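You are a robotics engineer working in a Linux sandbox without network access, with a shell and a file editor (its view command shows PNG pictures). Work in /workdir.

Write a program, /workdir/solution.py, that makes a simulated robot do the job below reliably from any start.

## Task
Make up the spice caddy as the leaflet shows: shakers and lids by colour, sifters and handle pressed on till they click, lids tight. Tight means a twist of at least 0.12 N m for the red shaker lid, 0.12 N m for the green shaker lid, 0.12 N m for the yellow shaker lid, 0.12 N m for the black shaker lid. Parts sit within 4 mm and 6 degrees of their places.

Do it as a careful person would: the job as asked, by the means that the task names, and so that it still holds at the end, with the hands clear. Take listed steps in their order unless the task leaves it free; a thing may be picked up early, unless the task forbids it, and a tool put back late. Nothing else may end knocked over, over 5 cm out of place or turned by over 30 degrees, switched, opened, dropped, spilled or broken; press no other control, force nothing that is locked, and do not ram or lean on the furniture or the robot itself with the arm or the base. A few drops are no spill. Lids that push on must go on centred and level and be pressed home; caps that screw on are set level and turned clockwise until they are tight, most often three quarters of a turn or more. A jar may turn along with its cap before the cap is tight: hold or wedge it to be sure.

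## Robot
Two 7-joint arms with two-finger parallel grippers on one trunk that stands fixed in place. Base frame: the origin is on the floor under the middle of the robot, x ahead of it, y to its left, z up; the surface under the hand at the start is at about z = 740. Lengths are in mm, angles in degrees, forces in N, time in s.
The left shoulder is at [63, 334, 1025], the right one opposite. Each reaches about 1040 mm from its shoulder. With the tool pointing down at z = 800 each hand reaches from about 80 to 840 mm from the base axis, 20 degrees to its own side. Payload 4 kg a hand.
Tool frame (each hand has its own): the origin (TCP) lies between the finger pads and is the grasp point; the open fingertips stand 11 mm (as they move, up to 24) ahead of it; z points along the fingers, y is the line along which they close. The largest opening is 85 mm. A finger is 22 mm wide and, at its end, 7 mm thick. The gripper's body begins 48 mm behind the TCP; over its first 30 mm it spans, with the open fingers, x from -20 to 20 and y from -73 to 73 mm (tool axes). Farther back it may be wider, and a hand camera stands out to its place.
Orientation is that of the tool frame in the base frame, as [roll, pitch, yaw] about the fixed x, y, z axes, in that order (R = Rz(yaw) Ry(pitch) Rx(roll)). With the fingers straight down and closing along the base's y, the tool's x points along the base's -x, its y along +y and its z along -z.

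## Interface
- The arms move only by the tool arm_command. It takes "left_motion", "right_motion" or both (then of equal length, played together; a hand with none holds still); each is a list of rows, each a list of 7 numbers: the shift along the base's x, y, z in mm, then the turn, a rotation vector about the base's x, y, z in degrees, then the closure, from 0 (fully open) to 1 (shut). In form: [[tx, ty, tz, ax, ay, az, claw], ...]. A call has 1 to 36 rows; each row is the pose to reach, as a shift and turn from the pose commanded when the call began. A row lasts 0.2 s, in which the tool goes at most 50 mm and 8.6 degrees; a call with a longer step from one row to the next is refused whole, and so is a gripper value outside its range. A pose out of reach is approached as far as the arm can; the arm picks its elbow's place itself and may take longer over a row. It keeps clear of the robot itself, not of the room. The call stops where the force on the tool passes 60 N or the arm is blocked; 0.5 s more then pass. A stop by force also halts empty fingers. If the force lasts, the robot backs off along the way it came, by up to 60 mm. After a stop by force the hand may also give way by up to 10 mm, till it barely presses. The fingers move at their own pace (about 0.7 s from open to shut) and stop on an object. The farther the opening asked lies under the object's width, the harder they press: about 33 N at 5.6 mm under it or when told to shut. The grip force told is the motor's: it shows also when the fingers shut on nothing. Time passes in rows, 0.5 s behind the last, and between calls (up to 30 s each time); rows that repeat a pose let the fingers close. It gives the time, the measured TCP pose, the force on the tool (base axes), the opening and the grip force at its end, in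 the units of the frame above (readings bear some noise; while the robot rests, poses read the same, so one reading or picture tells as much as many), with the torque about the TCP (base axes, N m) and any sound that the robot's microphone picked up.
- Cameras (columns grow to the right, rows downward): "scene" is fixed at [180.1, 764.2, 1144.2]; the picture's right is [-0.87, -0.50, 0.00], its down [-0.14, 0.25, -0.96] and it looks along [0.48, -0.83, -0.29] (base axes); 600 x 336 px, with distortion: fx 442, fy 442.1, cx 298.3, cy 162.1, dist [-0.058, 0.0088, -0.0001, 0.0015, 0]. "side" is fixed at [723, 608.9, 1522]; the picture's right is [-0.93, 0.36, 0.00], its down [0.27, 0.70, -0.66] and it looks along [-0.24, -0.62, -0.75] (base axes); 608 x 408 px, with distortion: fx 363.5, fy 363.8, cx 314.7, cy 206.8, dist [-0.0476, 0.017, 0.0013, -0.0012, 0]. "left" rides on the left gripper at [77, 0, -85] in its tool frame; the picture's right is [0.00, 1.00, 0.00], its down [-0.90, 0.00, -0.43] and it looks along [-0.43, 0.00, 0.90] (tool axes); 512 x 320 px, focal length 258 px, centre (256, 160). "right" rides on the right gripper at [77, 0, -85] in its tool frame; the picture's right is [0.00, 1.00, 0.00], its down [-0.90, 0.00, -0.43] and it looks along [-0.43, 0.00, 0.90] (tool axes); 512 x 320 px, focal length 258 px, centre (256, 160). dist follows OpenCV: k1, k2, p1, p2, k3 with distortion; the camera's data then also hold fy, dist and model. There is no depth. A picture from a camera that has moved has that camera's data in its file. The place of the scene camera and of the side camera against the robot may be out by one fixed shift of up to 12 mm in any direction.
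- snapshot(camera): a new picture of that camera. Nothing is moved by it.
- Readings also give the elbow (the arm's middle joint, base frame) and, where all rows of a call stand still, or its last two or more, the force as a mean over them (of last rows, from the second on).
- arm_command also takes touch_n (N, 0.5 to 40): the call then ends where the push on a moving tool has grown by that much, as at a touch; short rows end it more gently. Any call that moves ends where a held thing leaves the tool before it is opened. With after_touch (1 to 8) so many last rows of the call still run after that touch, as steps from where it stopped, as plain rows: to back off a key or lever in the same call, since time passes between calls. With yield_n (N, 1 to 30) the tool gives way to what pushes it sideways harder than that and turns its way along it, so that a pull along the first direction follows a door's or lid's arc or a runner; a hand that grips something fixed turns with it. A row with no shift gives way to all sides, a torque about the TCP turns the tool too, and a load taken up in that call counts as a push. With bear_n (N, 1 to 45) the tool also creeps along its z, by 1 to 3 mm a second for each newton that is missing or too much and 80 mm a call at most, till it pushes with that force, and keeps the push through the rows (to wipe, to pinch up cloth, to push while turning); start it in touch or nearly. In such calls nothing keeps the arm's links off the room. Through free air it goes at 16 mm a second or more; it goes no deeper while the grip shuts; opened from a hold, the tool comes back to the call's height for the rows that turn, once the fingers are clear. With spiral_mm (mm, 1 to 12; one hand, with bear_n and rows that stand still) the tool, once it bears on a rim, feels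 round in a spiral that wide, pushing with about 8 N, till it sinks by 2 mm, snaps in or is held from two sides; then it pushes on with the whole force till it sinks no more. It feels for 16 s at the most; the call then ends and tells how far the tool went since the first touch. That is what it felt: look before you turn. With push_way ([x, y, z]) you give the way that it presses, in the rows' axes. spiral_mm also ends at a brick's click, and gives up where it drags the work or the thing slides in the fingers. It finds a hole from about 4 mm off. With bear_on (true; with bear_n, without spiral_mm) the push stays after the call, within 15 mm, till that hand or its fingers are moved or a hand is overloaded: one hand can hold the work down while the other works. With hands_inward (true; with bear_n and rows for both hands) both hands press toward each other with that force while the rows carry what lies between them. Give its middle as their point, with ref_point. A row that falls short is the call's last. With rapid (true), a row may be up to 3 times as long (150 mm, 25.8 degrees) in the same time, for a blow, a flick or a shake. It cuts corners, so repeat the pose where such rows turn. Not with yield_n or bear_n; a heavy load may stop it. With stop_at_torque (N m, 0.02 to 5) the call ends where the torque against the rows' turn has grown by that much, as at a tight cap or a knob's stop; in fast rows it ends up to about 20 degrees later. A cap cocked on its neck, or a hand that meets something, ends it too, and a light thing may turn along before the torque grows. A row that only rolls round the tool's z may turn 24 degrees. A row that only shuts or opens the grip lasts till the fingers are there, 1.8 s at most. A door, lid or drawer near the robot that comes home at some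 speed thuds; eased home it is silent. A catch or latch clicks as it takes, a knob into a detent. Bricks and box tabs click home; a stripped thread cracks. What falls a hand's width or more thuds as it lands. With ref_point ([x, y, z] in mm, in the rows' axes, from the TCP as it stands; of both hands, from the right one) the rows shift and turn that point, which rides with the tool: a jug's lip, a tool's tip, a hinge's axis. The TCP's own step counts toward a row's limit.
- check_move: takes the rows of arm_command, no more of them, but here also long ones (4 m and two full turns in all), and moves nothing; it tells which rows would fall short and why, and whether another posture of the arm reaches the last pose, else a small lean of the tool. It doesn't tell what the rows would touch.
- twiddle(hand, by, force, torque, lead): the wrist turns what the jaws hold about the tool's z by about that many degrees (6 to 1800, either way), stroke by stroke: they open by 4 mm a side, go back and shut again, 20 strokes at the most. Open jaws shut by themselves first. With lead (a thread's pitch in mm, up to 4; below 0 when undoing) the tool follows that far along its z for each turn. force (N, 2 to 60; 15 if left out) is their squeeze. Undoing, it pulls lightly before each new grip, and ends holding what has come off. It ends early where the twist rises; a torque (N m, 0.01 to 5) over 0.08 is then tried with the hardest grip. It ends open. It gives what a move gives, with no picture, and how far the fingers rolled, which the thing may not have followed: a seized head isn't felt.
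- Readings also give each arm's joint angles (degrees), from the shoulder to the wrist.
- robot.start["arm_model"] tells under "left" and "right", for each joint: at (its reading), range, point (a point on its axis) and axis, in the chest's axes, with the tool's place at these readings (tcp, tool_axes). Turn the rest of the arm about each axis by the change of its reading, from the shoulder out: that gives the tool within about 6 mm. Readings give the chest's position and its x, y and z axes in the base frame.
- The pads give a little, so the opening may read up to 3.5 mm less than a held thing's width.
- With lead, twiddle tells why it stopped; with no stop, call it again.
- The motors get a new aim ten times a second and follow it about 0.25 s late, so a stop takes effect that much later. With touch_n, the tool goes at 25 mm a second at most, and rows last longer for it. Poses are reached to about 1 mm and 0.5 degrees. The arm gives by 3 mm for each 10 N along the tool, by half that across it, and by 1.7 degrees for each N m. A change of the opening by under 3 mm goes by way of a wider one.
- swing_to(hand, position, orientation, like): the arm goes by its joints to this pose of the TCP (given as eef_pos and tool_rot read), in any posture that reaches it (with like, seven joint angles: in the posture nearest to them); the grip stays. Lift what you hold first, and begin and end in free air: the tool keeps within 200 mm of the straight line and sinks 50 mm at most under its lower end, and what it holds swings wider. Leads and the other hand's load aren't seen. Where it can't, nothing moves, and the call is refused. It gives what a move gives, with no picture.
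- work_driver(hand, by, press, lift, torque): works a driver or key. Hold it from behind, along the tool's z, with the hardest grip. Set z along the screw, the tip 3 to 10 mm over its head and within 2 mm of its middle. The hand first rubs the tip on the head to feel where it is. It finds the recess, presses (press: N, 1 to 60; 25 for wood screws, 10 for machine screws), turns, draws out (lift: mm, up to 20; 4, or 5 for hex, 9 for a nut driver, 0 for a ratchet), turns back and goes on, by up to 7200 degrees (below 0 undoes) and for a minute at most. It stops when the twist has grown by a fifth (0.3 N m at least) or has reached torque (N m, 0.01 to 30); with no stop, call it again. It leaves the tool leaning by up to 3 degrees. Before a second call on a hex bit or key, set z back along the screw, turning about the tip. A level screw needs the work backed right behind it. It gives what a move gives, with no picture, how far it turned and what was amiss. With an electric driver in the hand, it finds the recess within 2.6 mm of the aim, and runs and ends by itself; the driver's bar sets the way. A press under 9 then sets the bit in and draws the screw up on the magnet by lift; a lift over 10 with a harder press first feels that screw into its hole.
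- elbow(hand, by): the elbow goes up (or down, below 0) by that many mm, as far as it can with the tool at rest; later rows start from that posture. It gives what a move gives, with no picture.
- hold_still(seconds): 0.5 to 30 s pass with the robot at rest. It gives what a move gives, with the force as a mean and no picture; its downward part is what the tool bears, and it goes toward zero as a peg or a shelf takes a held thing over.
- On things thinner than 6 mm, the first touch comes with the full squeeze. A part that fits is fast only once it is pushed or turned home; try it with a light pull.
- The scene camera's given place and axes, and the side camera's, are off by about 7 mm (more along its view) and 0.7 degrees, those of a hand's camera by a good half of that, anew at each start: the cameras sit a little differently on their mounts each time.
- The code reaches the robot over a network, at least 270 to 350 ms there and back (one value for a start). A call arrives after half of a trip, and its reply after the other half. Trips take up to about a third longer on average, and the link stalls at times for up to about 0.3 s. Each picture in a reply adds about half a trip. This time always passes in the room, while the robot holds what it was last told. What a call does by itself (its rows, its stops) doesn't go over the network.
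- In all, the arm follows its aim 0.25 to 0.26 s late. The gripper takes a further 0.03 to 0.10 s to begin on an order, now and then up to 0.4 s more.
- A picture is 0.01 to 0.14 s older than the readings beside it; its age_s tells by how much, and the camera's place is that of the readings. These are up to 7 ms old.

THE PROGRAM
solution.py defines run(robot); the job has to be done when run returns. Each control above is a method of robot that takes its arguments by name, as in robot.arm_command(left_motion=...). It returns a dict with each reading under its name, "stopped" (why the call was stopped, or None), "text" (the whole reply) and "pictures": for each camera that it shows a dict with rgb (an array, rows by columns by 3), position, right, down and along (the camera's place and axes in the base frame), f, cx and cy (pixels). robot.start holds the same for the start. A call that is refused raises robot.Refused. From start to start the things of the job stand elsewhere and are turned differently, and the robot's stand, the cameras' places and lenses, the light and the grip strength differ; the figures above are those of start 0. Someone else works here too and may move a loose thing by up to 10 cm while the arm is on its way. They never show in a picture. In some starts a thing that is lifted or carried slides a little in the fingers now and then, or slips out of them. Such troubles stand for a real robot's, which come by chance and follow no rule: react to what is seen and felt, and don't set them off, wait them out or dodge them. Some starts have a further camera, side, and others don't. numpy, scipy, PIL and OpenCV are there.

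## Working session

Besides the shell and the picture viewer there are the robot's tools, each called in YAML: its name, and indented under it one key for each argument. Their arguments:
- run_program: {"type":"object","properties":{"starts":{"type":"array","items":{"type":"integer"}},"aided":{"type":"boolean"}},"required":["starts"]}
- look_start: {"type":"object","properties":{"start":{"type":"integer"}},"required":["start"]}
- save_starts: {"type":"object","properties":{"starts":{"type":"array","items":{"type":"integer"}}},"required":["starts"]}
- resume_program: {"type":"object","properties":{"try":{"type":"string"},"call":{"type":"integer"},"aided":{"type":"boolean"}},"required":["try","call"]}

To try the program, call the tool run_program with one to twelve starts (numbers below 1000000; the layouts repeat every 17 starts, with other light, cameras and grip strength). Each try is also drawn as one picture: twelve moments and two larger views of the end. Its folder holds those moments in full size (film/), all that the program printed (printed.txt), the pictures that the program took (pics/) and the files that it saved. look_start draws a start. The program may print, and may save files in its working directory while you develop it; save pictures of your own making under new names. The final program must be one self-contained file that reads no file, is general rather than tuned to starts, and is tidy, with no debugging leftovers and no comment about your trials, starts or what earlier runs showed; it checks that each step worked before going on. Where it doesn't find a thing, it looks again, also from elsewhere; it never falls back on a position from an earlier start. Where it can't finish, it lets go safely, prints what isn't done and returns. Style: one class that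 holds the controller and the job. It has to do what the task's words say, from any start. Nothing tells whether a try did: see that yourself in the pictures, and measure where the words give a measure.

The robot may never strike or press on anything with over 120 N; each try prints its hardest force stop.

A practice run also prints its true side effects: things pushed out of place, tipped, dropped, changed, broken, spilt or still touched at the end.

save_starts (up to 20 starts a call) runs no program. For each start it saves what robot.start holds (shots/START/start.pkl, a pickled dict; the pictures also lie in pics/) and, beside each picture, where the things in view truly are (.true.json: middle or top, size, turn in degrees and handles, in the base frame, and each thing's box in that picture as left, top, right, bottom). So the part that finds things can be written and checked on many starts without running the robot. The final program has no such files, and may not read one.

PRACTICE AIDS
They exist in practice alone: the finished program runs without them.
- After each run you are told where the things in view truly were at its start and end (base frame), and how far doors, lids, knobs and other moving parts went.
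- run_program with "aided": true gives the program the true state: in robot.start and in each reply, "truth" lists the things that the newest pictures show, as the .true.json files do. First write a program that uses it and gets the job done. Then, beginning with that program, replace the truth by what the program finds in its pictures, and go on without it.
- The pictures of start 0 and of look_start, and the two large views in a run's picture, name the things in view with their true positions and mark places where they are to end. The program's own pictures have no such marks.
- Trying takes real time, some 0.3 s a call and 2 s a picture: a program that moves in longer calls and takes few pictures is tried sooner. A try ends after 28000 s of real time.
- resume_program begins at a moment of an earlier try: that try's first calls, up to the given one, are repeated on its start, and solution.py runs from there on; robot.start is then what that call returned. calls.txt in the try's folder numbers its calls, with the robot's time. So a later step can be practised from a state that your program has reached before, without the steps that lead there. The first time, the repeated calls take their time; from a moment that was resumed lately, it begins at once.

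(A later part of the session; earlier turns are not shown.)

View /workdir/v/a.png

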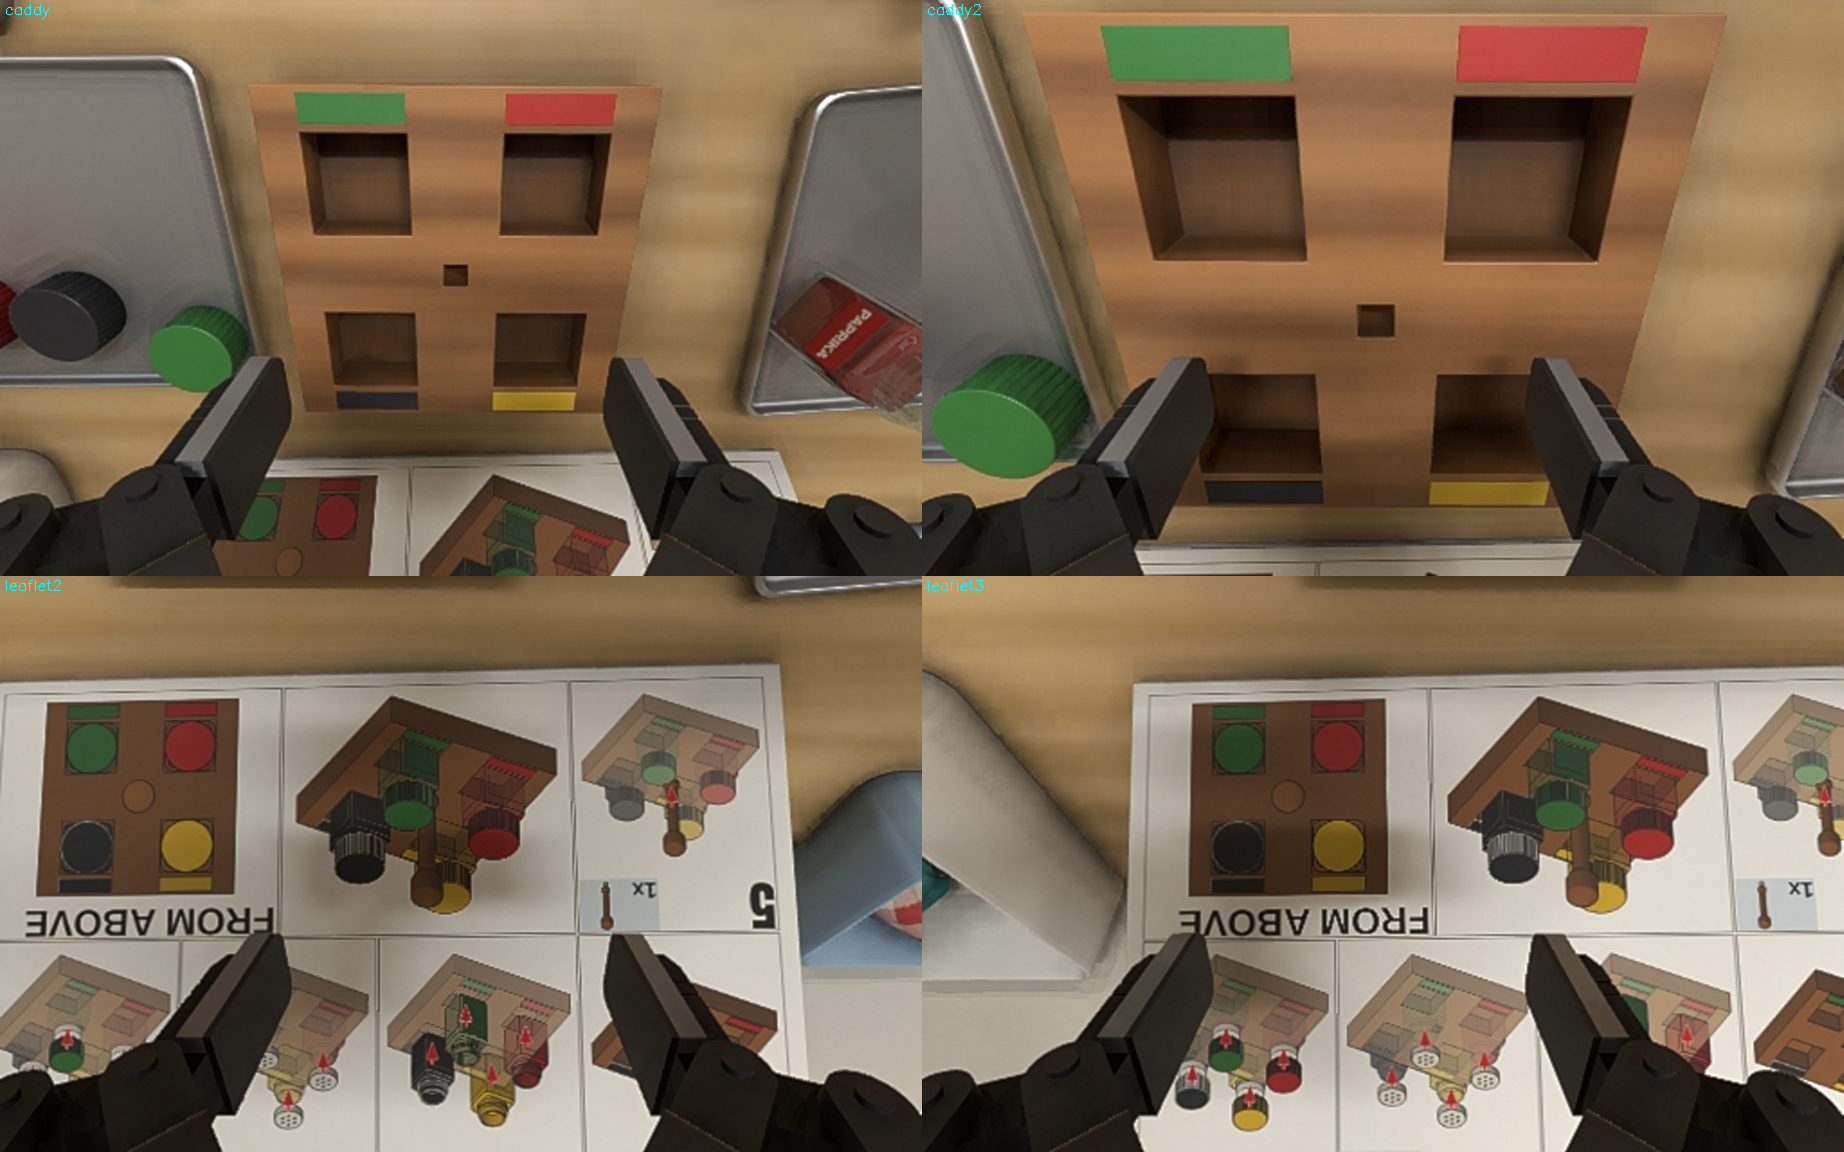

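View /workdir/v/b.png

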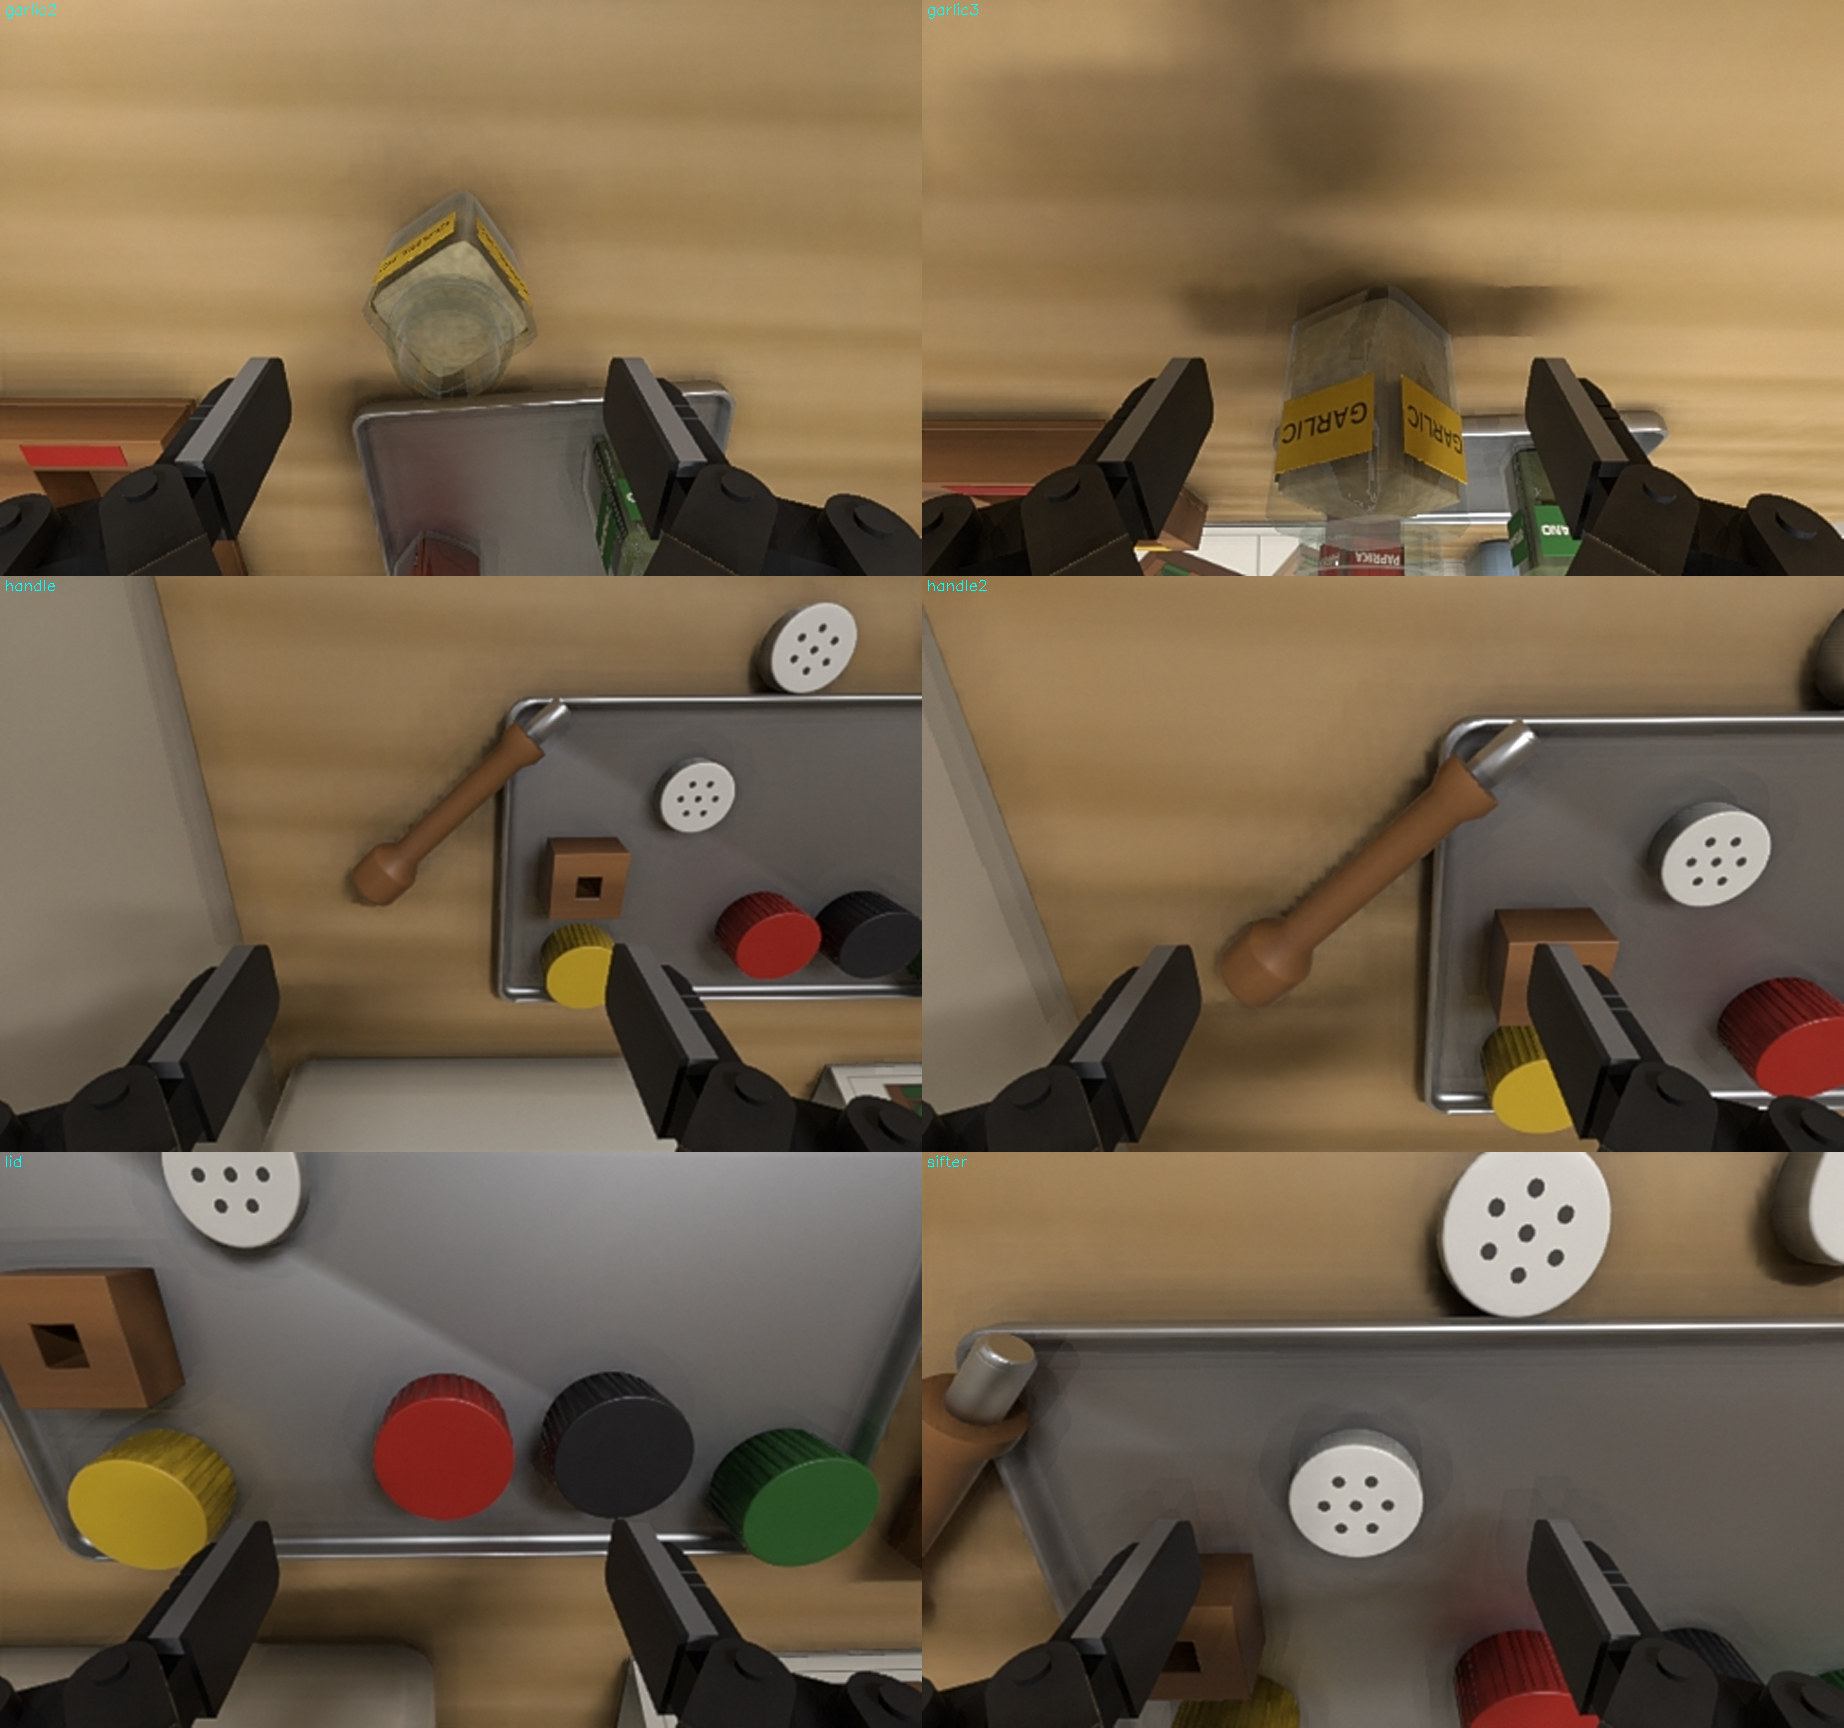

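```bash
cd /workdir; cat > geo.py <<'E'
import numpy as np, cv2, pickle
def pic(f):
    d=pickle.load(open(f,'rb')); return list(d['pictures'].values())[0]
def proj(p,X):
    X=np.asarray(X,float)-p['position']; z=X@p['along']
    x=X@p['right']/z; y=X@p['down']/z
    if 'dist' in p:
        k1,k2,p1,p2,k3=p['dist']; r=x*x+y*y; g=1+k1*r+k2*r*r+k3*r**3
        x,y=x*g+2*p1*x*y+p2*(r+2*x*x), y*g+p1*(r+2*y*y)+2*p2*x*y
    return np.stack([p['cx']+p['f']*x,p['cy']+p.get('fy',p['f'])*y],-1)
def back(p,uv,z):
    uv=np.asarray(uv,float)
    d=p['along']+(uv[...,:1]-p['cx'])/p['f']*p['right']+(uv[...,1:]-p['cy'])/p['f']*p['down']
    return p['position']+d*((z-p['position'][2])/d[...,2:])
def rect(p,c,z,half,res):
    a=np.arange(-half,half,res)
    X=np.stack(np.broadcast_arrays(c[0]+a[:,None],c[1]+a[None,:],z),-1)
    uv=proj(p,X).astype(np.float32)
    return cv2.remap(p['rgb'],uv[...,0],uv[...,1],cv2.INTER_CUBIC)
E
python3 - <<'E'
from geo import *
p=pic('runs/002_start2/caddy2.pkl'); print({k:v for k,v in p.items() if k!='rgb'})
s=1.8
def b(u,v,z,ox=922,oy=0): return back(p,[(u-ox+.5)/s-.5,(v-oy+.5)/s-.5],z).round(1)-[654,76,0]
for n,pts in dict(corner=[(1024,14),(1726,16)],gpocket=[(1117,96),(1295,96),(1307,260),(1153,260)],rpocket=[(1453,96),(1633,96),(1598,262),(1444,262)],gmark=[(1101,26),(1288,26),(1292,81),(1115,81)],hole=[(1357,305),(1394,305),(1394,337),(1357,337)],ymark=[(1429,482),(1551,482),(1546,505),(1429,505)]).items():
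    print(n,[b(u,v,774)[:2].round(1).tolist() for u,v in pts])
for z in (744,746,748,750,752): print(z,b(1168,140,z),b(1183,236,z))
p=pic('runs/002_start2/caddy.pkl')
for n,pts in dict(corner=[(249,85),(662,89),(604,412),(305,410)],gpocket=[(300,132),(406,133),(412,235),(313,234)],ypocket=[(496,313),(586,314),(577,387),(494,387)],hole=[(443,264),(468,264),(468,286),(443,286)]).items():
    print(n,[b(u,v,774,0)[:2].round(1).tolist() for u,v in pts])
ims=[rect(pic('runs/002_start2/handle2.pkl'),(608,-393),756,90,.25),rect(pic('runs/002_start2/garlic2.pkl'),(482,306),804,45,.125)]
cv2.imwrite('v/a.png',np.hstack(ims)[...,::-1])
E
```

```text
{'position': array([577.7,  75.8, 905. ]), 'right': array([ 0.0028,  1.    , -0.0028]), 'down': array([ 0.9031, -0.0013,  0.4294]), 'along': array([ 0.4294, -0.0037, -0.9031]), 'f': 257.5, 'cx': 256.0, 'cy': 160.0, 'age_s': 0.048}
corner [[-88.5, -88.4], [-87.5, 83.2]]
gpocket [[-69.9, -70.3], [-69.8, -23.6], [-23.6, -23.9], [-23.7, -70.8]]
rpocket [[-69.6, 17.7], [-69.5, 64.6], [-22.8, 64.6], [-22.9, 17.8]]
gmark [[-85.9, -70.2], [-85.7, -24.0], [-73.3, -24.1], [-73.5, -69.9]]
hole [[-8.2, -9.1], [-8.2, 2.7], [3.7, 2.8], [3.7, -9.4]]
ymark [[69.7, 16.9], [69.7, 64.5], [82.4, 64.4], [82.5, 17.4]]
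744 [-54.8 -72.6 744. ] [-21.1 -74.  744. ]
746 [-55.  -71.7 746. ] [-21.7 -73.1 746. ]
748 [-55.3 -70.8 748. ] [-22.4 -72.1 748. ]
750 [-55.6 -69.9 750. ] [-23.1 -71.2 750. ]
752 [-55.8 -69.  752. ] [-23.8 -70.3 752. ]
corner [[-89.6, -89.9], [-88.1, 84.2], [85.1, 82.7], [83.6, -91.5]]
gpocket [[-70.8, -71.3], [-70.3, -24.8], [-23.3, -24.3], [-23.8, -72.0]]
ypocket [[19.4, 17.6], [20.0, 64.6], [67.1, 65.0], [67.1, 18.0]]
hole [[-8.2, -9.6], [-8.2, 2.8], [3.9, 2.9], [3.9, -9.8]]
```

View /workdir/v/a.png

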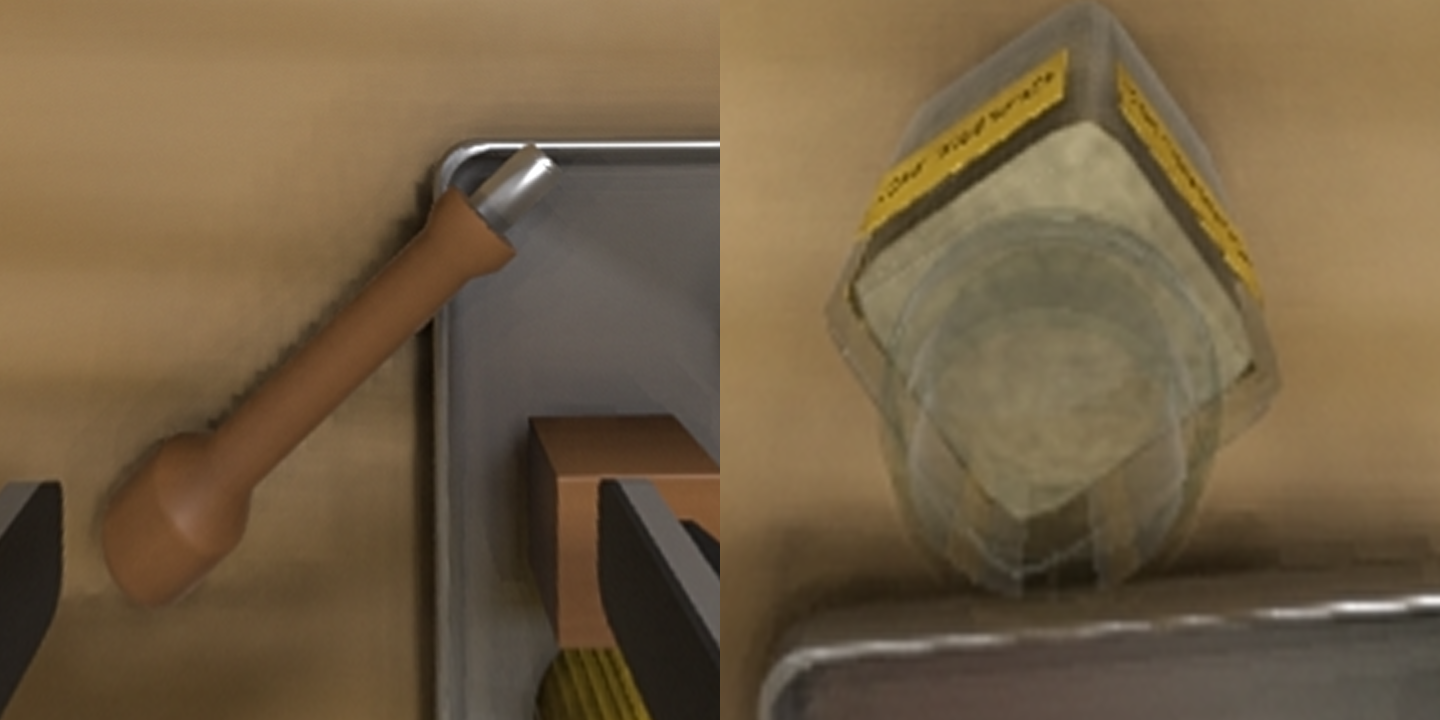

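```bash
cd /workdir; python3 - <<'E'
from geo import *
def P(s,c): return pickle.load(open(f'shots/{s}/start.pkl','rb'))['pictures'][c]
def ray(p,u,v,ox=0,oy=0,s=1.5):
    uv=np.array([[[(u-ox)/s,(v-oy)/s]]],float)
    K=np.array([[p['f'],0,p['cx']],[0,p.get('fy',p['f']),p['cy']],[0,0,1]])
    x,y=cv2.undistortPoints(uv,K,p.get('dist',np.zeros(5)))[0,0]
    return p['position'],p['along']+x*p['right']+y*p['down']
org={0:(645,-350),2:(645,-200),4:(695,-200),16:(595,-200)}
# shelf front top edge in xz
L=[]
for s,(u,v) in [(0,(1118,0)),(0,(1200,610)),(16,(1022,170)),(16,(1470,0)),(4,(915,92)),(4,(1130,0))]:
    o,d=ray(P(s,'side'),u,v,915); o=o-[*org[s],0]; L.append((o,d))
A=np.array([[d[2],-d[0]] for o,d in L]); b=np.array([d[2]*o[0]-d[0]*o[2] for o,d in L])
xz=np.linalg.lstsq(A,b,rcond=None)[0]; print('shelf edge x,z',xz, A@xz-b)
o,d=L[2]; print('shelf left end', o+d*(xz[1]-o[2])/d[2])
def onz(s,c,u,v,z,ox=0,oy=0):
    o,d=ray(P(s,c),u,v,ox,oy); return (o+d*(z-o[2])/d[2]-[*org[s],0]).round()
print('table front/right corner',onz(0,'side',1380,120,740,915),onz(0,'scene',768,252,740), 'front-left',onz(0,'side',1715,580,740,915))
print('back wall',onz(0,'scene',200,310,740),onz(16,'side',1015,465,740,915))
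print('right wall',onz(2,'right',918,690,740,915,615),onz(2,'right',1030,1010,740,915,615),onz(16,'right',1050,1000,740,915,615))
print('leaflet bottom',onz(16,'side',1240,395,740,915),onz(16,'side',1380,305,740,915),onz(2,'side',1203,505,740,915),onz(4,'side',1188,415,740,915))
def tri(rs):
    A=sum(np.eye(3)-np.outer(d,d)/(d@d) for o,d in rs); b=sum((np.eye(3)-np.outer(d,d)/(d@d))@o for o,d in rs); return np.linalg.solve(A,b)
print('leaflet top',tri([ray(P(16,'side'),1172,250,915),ray(P(16,'scene'),25,135)])-[595,-200,0],tri([ray(P(16,'side'),1327,183,915),ray(P(16,'scene'),308,98)])-[595,-200,0])
print('white bin top',tri([ray(P(4,'side'),1392,140,915),ray(P(4,'scene'),562,185)])-[695,-200,0],tri([ray(P(4,'side'),1335,202,915),ray(P(4,'scene'),480,207)])-[695,-200,0])
print('blue bin top',tri([ray(P(4,'side'),1100,395,915),ray(P(4,'scene'),122,272)])-[695,-200,0])
print('sill',tri([ray(P(4,'side'),1665,100,915),ray(P(4,'scene'),865,118)])-[695,-200,0])
for s in range(17):
    d=pickle.load(open(f'shots/{s}/start.pkl','rb'))
    print(s,list(d['pictures']),d['left_eef_pos'],d['left_tool_rot'],d['left_joint angles'],d['right_eef_pos'],d['right_joint angles'],d['right_elbow'],d['pictures']['left']['f'],d['pictures']['left']['rgb'].shape[:2])
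E
```

```text
shelf edge x,z [ 113.82117568 1352.35022956] [-0.1614183   0.35559873 -8.24037468  3.22791504  1.89733063  5.75495016]
shelf left end [  91.79241383  953.27794235 1352.35022956]
table front/right corner [-402. -342.  740.] [-394. -331.  740.] front-left [-409.  931.  740.]
back wall [367. 465. 740.] [377. 931. 740.]
right wall [-276. -345.  740.] [ 158. -364.  740.] [ 186. -363.  740.]
leaflet bottom [180. 567. 740.] [135. 139. 740.] [168. 505. 740.] [162. 526. 740.]
leaflet top [ 288.34919767  588.11635548 1033.04994216] [ 240.77827778  188.33903629 1033.30463353]
white bin top [ 186.69549335 -342.0511041   831.59739168] [185.23665186 -47.20536352 819.76599141]
blue bin top [234.48284872 619.00594454 825.16321985]
sill [-391.00060864 -374.60877698 1006.6964344 ]
0 ['scene', 'right', 'left', 'side'] [373.9, 40.9, 1019.0] [-180.0, 0.0, 180.0] [38.7, 17.9, -5.2, 90.2, 1.7, 72.0, 135.9] [427.8, -335.4, 1061.7] [120.6, -41.1, 77.0, 96.1, 40.0, 93.8, 135.6] [204.6, -560.6, 1344.7] 257.5 (320, 512)
1 ['scene', 'right', 'left', 'side'] [538.0, 75.2, 1019.9] [-180.0, 0.0, -180.0] [14.8, 35.8, -26.0, 64.6, 15.0, 82.7, 141.7] [569.5, -395.4, 1003.6] [26.5, 40.8, 66.5, 76.1, -37.0, 85.9, -143.4] [315.1, -214.4, 1337.2] 257.5 (320, 512)
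2 ['scene', 'right', 'left', 'side'] [518.4, 163.7, 1010.6] [-180.0, 0.0, -180.0] [-2.4, 30.7, -37.3, 78.4, 18.5, 77.0, 144.8] [428.6, -166.9, 1070.3] [-9.3, 17.9, -45.2, 86.2, 12.7, 81.2, 143.6] [186.0, -355.2, 1425.7] 257.5 (320, 512)
3 ['scene', 'right', 'left', 'side'] [532.2, 110.1, 994.0] [-180.0, 0.0, 180.0] [7.5, 34.7, -31.5, 73.1, 17.8, 76.9, 141.6] [472.2, -269.2, 1043.0] [-36.6, 32.6, -74.4, 87.4, 31.5, 83.8, 141.2] [232.7, -467.6, 1383.7] 257.5 (320, 512)
4 ['scene', 'right', 'left', 'side'] [485.6, 244.0, 1046.3] [180.0, 0.0, -179.9] [-18.6, 23.4, -44.7, 84.0, 16.5, 79.2, 153.2] [470.0, -273.0, 1065.9] [-38.2, 33.1, -78.6, 84.6, 32.4, 88.4, 140.7] [231.0, -475.7, 1380.9] 257.5 (320, 512)
5 ['scene', 'right', 'left', 'side'] [497.6, 218.4, 989.8] [-180.0, 0.0, 180.0] [-19.0, 31.7, -53.4, 88.0, 26.1, 73.6, 142.2] [436.6, -144.4, 1051.0] [-1.7, 19.8, -39.1, 86.3, 12.6, 78.4, 141.8] [196.5, -342.3, 1423.0] 257.5 (320, 512)
6 ['scene', 'right', 'left', 'side'] [513.0, 178.9, 1029.0] [-180.0, 0.0, 180.0] [-5.8, 29.3, -40.1, 77.9, 18.7, 79.5, 145.9] [474.7, -264.9, 1074.1] [-35.4, 31.7, -75.3, 82.3, 30.6, 88.9, 142.0] [233.5, -459.5, 1385.4] 257.5 (320, 512)
7 ['scene', 'right', 'left', 'side'] [524.0, 144.8, 1000.7] [180.0, 0.0, 180.0] [-0.6, 33.2, -38.8, 76.9, 20.6, 76.9, 141.8] [475.2, -263.9, 1060.5] [-35.8, 33.6, -77.0, 84.2, 32.7, 87.7, 139.8] [239.5, -472.6, 1379.9] 257.5 (320, 512)
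8 ['scene', 'right', 'left', 'side'] [492.7, 229.6, 1023.9] [-180.0, 0.0, -179.9] [-27.6, 36.7, -71.7, 84.9, 34.8, 83.4, 135.4] [526.1, -136.1, 1030.6] [2.6, 32.0, -35.6, 71.9, 18.1, 81.6, 143.5] [279.7, -328.1, 1383.0] 257.5 (320, 512)
9 ['scene', 'right', 'left', 'side'] [503.2, 205.7, 1036.2] [-180.0, 0.0, 180.0] [-19.7, 33.4, -61.6, 80.2, 29.2, 83.3, 139.0] [490.5, -234.5, 1030.0] [-25.5, 31.1, -62.0, 84.9, 27.5, 80.5, 142.4] [245.6, -429.3, 1386.7] 257.5 (320, 512)
10 ['scene', 'right', 'left', 'side'] [518.6, 162.1, 1026.6] [180.0, 0.0, -180.0] [-3.9, 31.1, -41.1, 75.9, 20.2, 80.2, 143.5] [486.3, -317.6, 1042.2] [-41.3, 32.9, -72.1, 85.8, 31.3, 83.9, 148.7] [223.6, -484.1, 1383.3] 257.5 (320, 512)
11 ['scene', 'right', 'left', 'side'] [475.7, 261.9, 1086.9] [-180.0, 0.1, 180.0] [139.9, -42.6, 83.1, 83.0, 43.1, 99.8, 129.9] [525.7, -137.6, 1002.6] [1.4, 33.0, -36.5, 75.9, 19.4, 77.1, 142.4] [284.4, -330.6, 1379.1] 257.5 (320, 512)
12 ['scene', 'right', 'left', 'side'] [492.1, 229.9, 1009.8] [-179.9, 0.0, -179.9] [-9.6, 23.8, -33.1, 87.5, 13.3, 72.7, 154.8] [494.1, -225.9, 1004.5] [-21.5, 30.9, -55.8, 87.2, 26.0, 75.8, 143.0] [253.1, -416.1, 1390.3] 257.5 (320, 512)
13 ['scene', 'right', 'left', 'side'] [539.4, 64.8, 1082.3] [180.0, 0.0, -180.0] [20.2, 35.2, -19.5, 52.5, 11.1, 93.8, 144.5] [529.8, -335.7, 1010.8] [-37.6, 39.2, -68.0, 81.7, 36.2, 82.9, 150.0] [262.9, -499.3, 1356.8] 257.5 (320, 512)
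14 ['scene', 'right', 'left', 'side'] [420.0, 187.5, 1083.6] [-180.0, 0.0, -180.0] [-24.3, 20.7, -64.8, 86.5, 18.8, 84.6, 139.1] [502.1, -208.6, 1039.3] [-17.4, 30.3, -54.5, 80.2, 24.5, 81.8, 143.3] [256.1, -399.9, 1391.6] 257.5 (320, 512)
15 ['scene', 'right', 'left', 'side'] [442.0, 127.4, 1048.3] [-180.0, 0.0, -179.9] [2.6, 21.2, -36.5, 84.3, 12.7, 78.6, 140.2] [434.8, -326.8, 1080.6] [121.3, -35.6, 82.0, 92.2, 35.3, 92.8, 140.8] [192.9, -529.8, 1368.0] 257.5 (320, 512)
16 ['scene', 'right', 'left', 'side'] [431.3, 159.6, 1053.0] [180.0, 0.0, -180.0] [-2.5, 17.6, -36.7, 88.0, 10.6, 77.9, 144.9] [416.9, -194.1, 1078.9] [-23.6, 18.2, -60.1, 88.2, 15.8, 82.7, 142.8] [171.0, -389.6, 1426.0] 257.5 (320, 512)
```

```bash
cd /workdir; cat > solution.py <<'E'
import numpy as np, pickle, time
from scipy.spatial.transform import Rotation as Rot

def down(yaw, lean=0.0):
    return Rot.from_euler('z', yaw, degrees=True) * Rot.from_euler('y', lean, degrees=True) * Rot.from_euler('xyz', [180, 0, 180], degrees=True)

class C:
    def __init__(s, robot):
        s.r = robot; st = robot.start
        s.p = {h: np.array(st[h+'_eef_pos'], float) for h in ('left','right')}
        s.R = {h: Rot.from_euler('xyz', st[h+'_tool_rot'], degrees=True) for h in ('left','right')}
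        s.c = {'left':0,'right':0}
    def show(s,h,o,tag):
        e=np.array(o[h+'_eef_pos'])-s.p[h]; r=(Rot.from_euler('xyz', o[h+'_tool_rot'], degrees=True)*s.R[h].inv()).as_rotvec(degrees=True)
        print(tag,h,o['t'],s.p[h].round(1),'err',e.round(1),r.round(1),'F',o[h+'_contact_force'],'J',np.round(o[h+'_joint angles']).astype(int),'elb',np.round(o[h+'_elbow']).astype(int),'w',o[h+'_grip_width'],o['stopped'])
    def move(s, h, p, R=None, c=None, hold=0, **kw):
        p = np.array(p, float); R = R or s.R[h]; c = s.c[h] if c is None else c
        d = p - s.p[h]; rv = (R * s.R[h].inv()).as_rotvec(degrees=True)
        n = max(1, int(np.ceil(max(np.linalg.norm(d)/35, np.linalg.norm(rv)/7))))
        rows = [[*(d*k/n), *(rv*k/n), c] for k in list(range(1, n+1))+[n]*hold]
        rows = [[float(x) for x in r] for r in rows]
        o = s.r.arm_command(**{h+'_motion': rows}, **kw)
        s.p[h] = p; s.R[h] = R; s.c[h] = c
        s.show(h,o,'move')
        s.last = o
        return o
    def wait(s,h,n=2):
        for i in range(n): s.last=s.r.hold_still(seconds=0.5); s.show(h,s.last,'  wait')
    def snap(s, h, name):
        o = s.r.snapshot(camera=h); o['read']=s.last
        pickle.dump(o, open(name+'.pkl','wb'))
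        return o

def run(robot):
    c = C(robot)
    T = {t['name']: t for t in robot.start['truth']}
    cad = np.array(T['spice caddy']['centre'])
    for h in ('left','right'):
        k=0
        for yaw,z,lean,dx in [(0,900,0,0),(90,900,0,0),(170,880,0,0),(90,830,0,0),(0,830,0,0),(0,880,20,-30),(0,880,-15,0)]:
            c.move(h,[cad[0]+dx,cad[1],z],down(yaw,lean)); c.wait(h,2); c.snap(h,f'cal_{h}_{k}'); k+=1
        c.move(h,[cad[0]-30,cad[1],880],down(0),hold=3)
        for d in (0.3,0.3,0.5,1,-0.3,-0.3,-1):
            c.move(h,c.p[h]+[d,d,d])
        c.move(h,[450,300 if h=='left' else -300,950],down(0)); c.wait(h,1)
        for y in (0,-60,60,150): c.move(h,c.p[h],down(y))
        c.move(h,c.p[h],down(0))
E
```

```text
(no output)
```

run_program:
  starts: [10]
  aided: true

```text
start 10: the program ran to its end; ended at 140 s after 86 calls; force stops 0; side effects: none; picture: runs/003_start10/film.png
truly, at the start (base frame, mm): spice caddy middle [615.0, 50.0, 757.0], turned 165.0 degrees; paprika shaker middle [655.0, 245.0, 788.0], turned -84.0 degrees; oregano shaker middle [461.0, 359.0, 784.0], turned 41.0 degrees; garlic shaker middle [578.0, 237.0, 788.0], turned 170.0 degrees; pepper shaker middle [632.0, 329.0, 788.0], turned -39.0 degrees; white sifter middle [555.0, -112.0, 749.0], turned 0.0 degrees; red shaker lid middle [719.0, -280.0, 752.0], turned -82.0 degrees; white sifter middle [550.0, -190.0, 749.0], turned 90.0 degrees; green shaker lid middle [635.0, -132.0, 756.0], turned 90.0 degrees; white sifter middle [550.0, -250.0, 749.0], turned 90.0 degrees; yellow shaker lid middle [635.0, -312.0, 756.0], turned 90.0 degrees; white sifter middle [570.0, -304.0, 749.0], turned 86.0 degrees; black shaker lid middle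 [635.0, -192.0, 756.0], turned 90.0 degrees; caddy handle middle [595.0, -365.0, 819.0], turned 90.0 degrees; lid tray middle [595.0, -250.0, 754.0], turned -90.0 degrees; shaker tray middle [604.0, 290.0, 746.0], turned -87.0 degrees
truly, at the end (base frame, mm): spice caddy middle [615.0, 50.0, 757.0], turned 165.0 degrees; paprika shaker middle [655.0, 245.0, 788.0], turned -84.0 degrees; oregano shaker middle [461.0, 359.0, 784.0], turned 41.0 degrees; garlic shaker middle [578.0, 237.0, 788.0], turned 170.0 degrees; pepper shaker middle [632.0, 329.0, 788.0], turned -39.0 degrees; white sifter middle [555.0, -112.0, 749.0], turned 0.0 degrees; red shaker lid middle [719.0, -280.0, 752.0], turned -82.0 degrees; white sifter middle [550.0, -190.0, 749.0], turned 90.0 degrees; green shaker lid middle [635.0, -132.0, 756.0], turned 90.0 degrees; white sifter middle [550.0, -250.0, 749.0], turned 90.0 degrees; yellow shaker lid middle [635.0, -312.0, 756.0], turned 90.0 degrees; white sifter middle [570.0, -304.0, 749.0], turned 86.0 degrees; black shaker lid middle [635.0, -192.0, 756.0], turned 90.0 degrees; caddy handle middle [595.0, -365.0, 819.0], turned 90.0 degrees; lid tray middle [595.0, -250.0, 754.0], turned -90.0 degrees; shaker tray middle [604.0, 290.0, 746.0], turned -87.0 degrees
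0.3] J [ 15  78 -96  54  88 100  -6] elb [ 460 -236 1123] w 85.0 None
move right 114.8 [585.6  50.6 880.6] err [ 5.2 -0.3  6.3] [   5.    -3.  -117.3] F [-0.5, -0.9, 1.2] J [ 15  78 -96  53  88 100  -6] elb [ 459 -237 1123] w 85.0 None
move right 115.8 [586.1  51.1 881.1] err [ 4.8 -1.1  6.9] [   5.    -3.  -117.3] F [-0.3, 0.4, -0.6] J [ 15  77 -96  53  88 100  -6] elb [ 460 -238 1124] w 85.0 None
move right 116.8 [587.1  52.1 882.1] err [ 5.8 -0.6  7. ] [   5.    -3.  -117.3] F [0.0, -0.6, -0.2] J [ 15  77 -96  52  88 101  -6] elb [ 458 -236 1123] w 85.0 None
move right 117.9 [586.8  51.8 881.8] err [ 5.1 -1.6  7.1] [   5.    -3.  -117.3] F [0.5, -0.2, 0.2] J [ 15  77 -96  53  88 100  -6] elb [ 460 -237 1123] w 85.0 None
move right 118.9 [586.5  51.5 881.5] err [ 5.6 -1.4  6.7] [   5.    -3.  -117.3] F [-0.2, -0.3, -0.3] J [ 15  77 -96  53  88 100  -6] elb [ 461 -237 1123] w 85.0 None
move right 119.9 [585.5  50.5 880.5] err [ 6.  -1.7  7.3] [   5.    -3.  -117.3] F [0.1, -0.1, -0.1] J [ 15  77 -96  53  88 100  -6] elb [ 459 -240 1121] w 85.0 None
move right 123.7 [ 450. -300.  950.] err [23.2 68.6 -2.9] [   5.4   -3.  -116.6] F [-0.7, 0.3, 0.3] J [ -31   66 -105  103   68   97  -13] elb [ 380 -536 1203] w 85.0 stopped in row 11 (right hand): the arm was blocked (forearm on something outside); the commanded pose is now the measured one
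  wait right 124.9 [ 450. -300.  950.] err [23.2 68.5 -2.9] [   5.4   -3.  -116.6] F [1.0, 0.3, 0.1] J [ -31   66 -105  103   68   97  -13] elb [ 380 -536 1203] w 85.0 None
move right 126.0 [ 450. -300.  950.] err [23.2 68.5 -2.8] [   5.4   -3.  -116.6] F [-0.8, -0.7, 0.1] J [ -31   66 -105  103   68   97  -13] elb [ 380 -536 1203] w 85.0 None
move right 128.6 [ 450. -300.  950.] err [23.5 69.4 -2.7] [  -0.    -6.1 -116.7] F [-0.4, 0.2, -0.3] J [-28  56 -93  99  60  91 -68] elb [ 360 -505 1262] w 85.0 None
move right 133.1 [ 450. -300.  950.] err [23.2 73.2  1.3] [   5.8    1.9 -115.9] F [-0.1, -0.3, -0.7] J [ -32   69 -109  101   67   99   48] elb [ 387 -546 1179] w 85.0 None
move right 134.3 [ 450. -300.  950.] err [21.6 76.2 -2.6] [ -1.5  -6.9 159.6] F [-0.3, 0.4, -0.6] J [ -31   69 -108  100   66   98   54] elb [ 389 -545 1178] w 85.0 stopped in row 3 (right hand): the arm was blocked (forearm on something outside); the commanded pose is now the measured one
move right 139.6 [ 450. -300.  950.] err [22.  75.3 -3.2] [ -2.4   7.2 159.2] F [-0.4, -0.3, 0.3] J [-25  44 -76  97  48  80 -81] elb [ 318 -464 1328] w 85.0 None
```

```bash
cd /workdir; cut -c1-260 runs/003_start10/printed.txt | sed 's/F \[[^]]*\]//; s/ w 8[0-9.]*//; s/  */ /g' | head -62
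```

```text
move left 1.9 [615. 50. 900.] err [-0.8 0.9 -0.4] [ 0.1 0.2 -0. ] J [ 13 54 -35 56 28 78 138] elb [ 393 258 1274] None
 wait left 3.2 [615. 50. 900.] err [-1.2 1.6 -0.4] [-0. 0. 0.] J [ 13 54 -35 57 28 77 138] elb [ 392 263 1273] None
 wait left 4.5 [615. 50. 900.] err [-1.3 1.6 -0.6] [-0. 0. 0.] J [ 13 54 -35 57 28 77 138] elb [ 392 263 1273] None
move left 8.4 [615. 50. 900.] err [-0.8 -0.8 0.2] [ 0. 0.3 -0.1] J [ 20 51 -16 56 12 75 56] elb [ 370 224 1294] None
 wait left 9.8 [615. 50. 900.] err [-0.7 -0.5 0.2] [ 0. 0.3 -0.2] J [ 20 51 -16 56 12 75 56] elb [ 370 224 1294] None
 wait left 11.1 [615. 50. 900.] err [-0.8 -0.5 0.2] [ 0. 0.3 -0.2] J [ 20 51 -16 56 12 75 56] elb [ 370 224 1294] None
move left 14.8 [615. 50. 880.] err [ 0. 0.1 -0.8] [-0. 0.3 0. ] J [ 28 51 2 58 -2 71 -16] elb [ 351 185 1292] None
 wait left 16.1 [615. 50. 880.] err [ 0.2 0.3 -0.3] [-0.1 0.2 -0.2] J [ 27 51 2 58 -2 71 -15] elb [ 352 184 1294] None
 wait left 17.4 [615. 50. 880.] err [ 0.1 0.3 -0.4] [-0.1 0.2 -0.2] J [ 27 51 2 58 -2 71 -15] elb [ 352 184 1294] None
move left 21.1 [615. 50. 830.] err [ 0.4 -0.2 0.6] [ 0.2 -0.1 -0. ] J [ 20 55 -16 62 14 66 55] elb [ 383 217 1267] None
 wait left 22.4 [615. 50. 830.] err [ 0.4 -0.3 0.7] [ 0.2 -0.1 0.1] J [ 20 55 -16 62 14 66 55] elb [ 383 217 1267] None
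 wait left 23.7 [615. 50. 830.] err [ 0.4 -0.3 0.7] [ 0.2 -0.1 0.1] J [ 20 55 -16 62 14 66 55] elb [ 383 217 1267] None
move left 27.6 [615. 50. 830.] err [-0.6 0. 0.2] [ 0.1 -0.1 -0.1] J [ 12 58 -36 61 32 69 135] elb [ 410 264 1247] None
 wait left 29.0 [615. 50. 830.] err [-0.6 -0.4 0.4] [ 0.1 -0.1 0. ] J [ 12 58 -36 61 32 69 135] elb [ 410 264 1247] None
 wait left 30.3 [615. 50. 830.] err [-0.6 -0.4 0.4] [ 0.1 -0.1 0. ] J [ 12 58 -36 61 32 69 135] elb [ 410 264 1247] None
move left 32.1 [585. 50. 880.] err [ 0.6 0.4 -1.4] [ 0. -0.1 0.1] J [ 15 68 -38 32 24 102 144] elb [ 439 232 1189] None
 wait left 33.5 [585. 50. 880.] err [ 0.2 1. -1. ] [0.1 0. 0.1] J [ 15 68 -38 32 24 103 144] elb [ 436 232 1188] None
 wait left 34.8 [585. 50. 880.] err [ 0.2 1. -1. ] [0.1 0. 0.1] J [ 15 68 -38 32 24 103 144] elb [ 436 232 1188] None
move left 37.1 [615. 50. 880.] err [0.5 0. 0.7] [ 0.1 -0.1 0.1] J [ 15 46 -30 78 37 53 125] elb [ 351 262 1319] None
 wait left 38.4 [615. 50. 880.] err [0.5 0.4 0.2] [0.2 0. 0.3] J [ 15 46 -30 78 37 53 125] elb [ 353 260 1321] None
 wait left 39.7 [615. 50. 880.] err [0.6 0.4 0.3] [0.1 0. 0.2] J [ 15 46 -30 78 37 53 125] elb [ 351 262 1322] None
move left 42.2 [585. 50. 880.] err [ 0. -0.2 0.4] [ 0.1 0.1 -0. ] J [ 12 52 -35 65 28 71 134] elb [ 382 266 1290] None
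move left 43.2 [585.3 50.3 880.3] err [-0.4 -0.5 0.1] [ 0.1 0.1 -0. ] J [ 12 52 -35 65 28 71 134] elb [ 382 266 1290] None
move left 44.3 [585.6 50.6 880.6] err [-0.7 -0.8 -0.2] [ 0.1 0.1 -0. ] J [ 12 52 -35 65 28 71 134] elb [ 382 266 1290] None
move left 45.3 [586.1 51.1 881.1] err [-0.2 -1.1 0.3] [ 0.1 0.1 -0. ] J [ 12 52 -35 65 28 71 135] elb [ 382 266 1290] None
move left 46.3 [587.1 52.1 882.1] err [-0.2 -0.3 0.3] [0.1 0.1 0.1] J [ 12 52 -35 65 28 72 135] elb [ 382 269 1293] None
move left 47.4 [586.8 51.8 881.8] err [ 0.3 0.3 -0.8] [0.1 0.2 0.1] J [ 12 52 -35 65 28 71 135] elb [ 381 266 1289] None
move left 48.4 [586.5 51.5 881.5] err [ 0.6 -0.6 0. ] [ 0.1 0.1 -0. ] J [ 12 52 -35 65 28 72 135] elb [ 381 266 1289] None
move left 49.4 [585.5 50.5 880.5] err [ 1.1 -1. 0.6] [ 0.1 0.1 -0. ] J [ 12 52 -35 65 28 72 135] elb [ 380 266 1287] None
move left 52.2 [450. 300. 950.] err [-0.8 1. -0.2] [ 0. 0.1 -0. ] J [-28 23 -44 104 19 60 157] elb [ 198 412 1415] None
 wait left 53.5 [450. 300. 950.] err [-0.6 0.8 -0.4] [ 0.1 0.1 -0. ] J [-28 23 -44 104 19 61 157] elb [ 201 412 1416] None
move left 54.5 [450. 300. 950.] err [-0.6 0.8 -0.3] [ 0.1 0.1 -0. ] J [-28 23 -44 104 19 61 157] elb [ 201 412 1416] None
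move left 57.1 [450. 300. 950.] err [ 0.2 -0.4 0.3] [ 0. -0.2 -0.2] J [ -42 60 -101 103 59 93 175] elb [ 322 585 1238] None
move left 61.6 [450. 300. 950.] err [-0.3 -0.2 0.3] [0.1 0. 0.1] J [-43 38 -76 103 40 71 75] elb [ 242 507 1359] None
move left 65.0 [450. 300. 950.] err [0.3 0. 0.6] [-0. 0.1 0.1] J [-32 25 -51 103 22 62 4] elb [ 203 428 1408] None
move left 70.2 [450. 300. 950.] err [ 0. 0. -0.4] [-0.1 -0.1 -0.2] J [-44 50 -90 103 50 81 125] elb [ 278 562 1302] None
move right 73.5 [615. 50. 900.] err [ 0.2 -0.3 1.7] [-0.2 0.1 -0.1] J [ 23 66 -51 35 45 91 130] elb [ 416 -189 1203] None
 wait right 74.8 [615. 50. 900.] err [-0.2 0.2 2.2] [-0. -0.1 0. ] J [ 22 65 -51 36 45 90 130] elb [ 413 -193 1204] None
 wait right 76.1 [615. 50. 900.] err [-0.3 0.2 2.2] [-0. -0.1 0. ] J [ 22 65 -51 36 45 90 130] elb [ 413 -193 1204] None
move right 80.0 [615. 50. 900.] err [-0.8 -0.1 0. ] [ -0.1 0.1 -38.1] J [ 20 77 -96 36 87 104 175] elb [ 447 -204 1128] None
 wait right 81.3 [615. 50. 900.] err [-0.7 -0.1 0.2] [ -0.1 0.1 -38.1] J [ 20 77 -96 36 87 104 175] elb [ 447 -204 1128] None
 wait right 82.6 [615. 50. 900.] err [-0.7 -0.1 0.1] [ -0.1 0.1 -38.1] J [ 20 77 -96 36 87 104 175] elb [ 447 -204 1128] None
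move right 84.3 [615. 50. 880.] err [-0.8 -0.1 20.1] [-2.000e-01 1.000e-01 -1.176e+02] J [ 20 78 -101 36 91 106 176] elb [ 450 -204 1118] None
 wait right 85.7 [615. 50. 880.] err [-0.8 -0.1 20.2] [-2.000e-01 1.000e-01 -1.176e+02] J [ 20 78 -101 36 91 106 176] elb [ 450 -204 1118] None
 wait right 87.0 [615. 50. 880.] err [-0.8 -0.1 20.1] [-2.000e-01 1.000e-01 -1.176e+02] J [ 20 78 -101 36 91 106 176] elb [ 450 -204 1118] None
move right 90.7 [615. 50. 830.] err [ 0. -0.1 19.9] [ -0.2 -0.4 -117.8] J [ 18 82 -99 41 91 102 93] elb [ 456 -212 1088] None
 wait right 92.1 [615. 50. 830.] err [ 0.1 0. 20.1] [-1.000e-01 -3.000e-01 -1.176e+02] J [ 18 82 -99 41 91 102 93] elb [ 459 -215 1092] None
 wait right 93.4 [615. 50. 830.] err [ 0.1 0. 20.1] [-1.000e-01 -3.000e-01 -1.176e+02] J [ 18 82 -99 41 91 102 93] elb [ 459 -215 1092] None
move right 97.3 [615. 50. 830.] err [-1.2 -0.4 20.1] [ -0.3 -0. -117.7] J [ 18 82 -97 41 90 101 3] elb [ 460 -213 1093] None
 wait right 98.6 [615. 50. 830.] err [-1. -0.5 20. ] [ -0.3 -0. -117.5] J [ 18 82 -97 41 90 101 3] elb [ 461 -218 1092] None
 wait right 100.0 [615. 50. 830.] err [-1. -0.5 20. ] [ -0.3 -0. -117.5] J [ 18 82 -97 41 90 101 3] elb [ 461 -218 1092] None
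move right 102.3 [585. 50. 880.] err [ 4.9 -1.3 6.6] [ -35. -3. -112.1] J [ 31 78 -96 4 86 114 25] elb [ 419 -128 1115] None
 wait right 103.7 [585. 50. 880.] err [ 5. -1.4 6.4] [ -35. -3.2 -112. ] J [ 31 78 -96 4 86 114 25] elb [ 419 -128 1115] None
 wait right 105.0 [585. 50. 880.] err [ 5. -1.4 6.4] [ -35. -3.2 -112. ] J [ 31 78 -96 4 86 114 25] elb [ 419 -128 1115] None
move right 107.6 [615. 50. 880.] err [ 6.6 -1.7 7.2] [ 35.6 -3.3 -112. ] J [ 12 76 -92 67 98 93 -16] elb [ 460 -262 1134] None
 wait right 108.9 [615. 50. 880.] err [ 6.3 -1.4 7.5] [ 35.5 -3.3 -112. ] J [ 12 76 -92 67 98 93 -15] elb [ 460 -262 1134] None
 wait right 110.2 [615. 50. 880.] err [ 6.3 -1.4 7.5] [ 35.5 -3.3 -112. ] J [ 12 76 -92 67 98 93 -15] elb [ 460 -262 1134] None
move right 112.7 [585. 50. 880.] err [ 4.9 -0.2 6.8] [ 5. -3. -117.3] J [ 15 78 -96 54 88 100 -6] elb [ 460 -236 1123] None
move right 113.8 [585.3 50.3 880.3] err [ 4.6 -0.5 6.7] [ 5. -3. -117.3] J [ 15 78 -96 54 88 100 -6] elb [ 460 -236 1123] None
move right 114.8 [585.6 50.6 880.6] err [ 5.2 -0.3 6.3] [ 5. -3. -117.3] J [ 15 78 -96 53 88 100 -6] elb [ 459 -237 1123] None
move right 115.8 [586.1 51.1 881.1] err [ 4.8 -1.1 6.9] [ 5. -3. -117.3] J [ 15 77 -96 53 88 100 -6] elb [ 460 -238 1124] None
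move right 116.8 [587.1 52.1 882.1] err [ 5.8 -0.6 7. ] [ 5. -3. -117.3] J [ 15 77 -96 52 88 101 -6] elb [ 458 -236 1123] None
```

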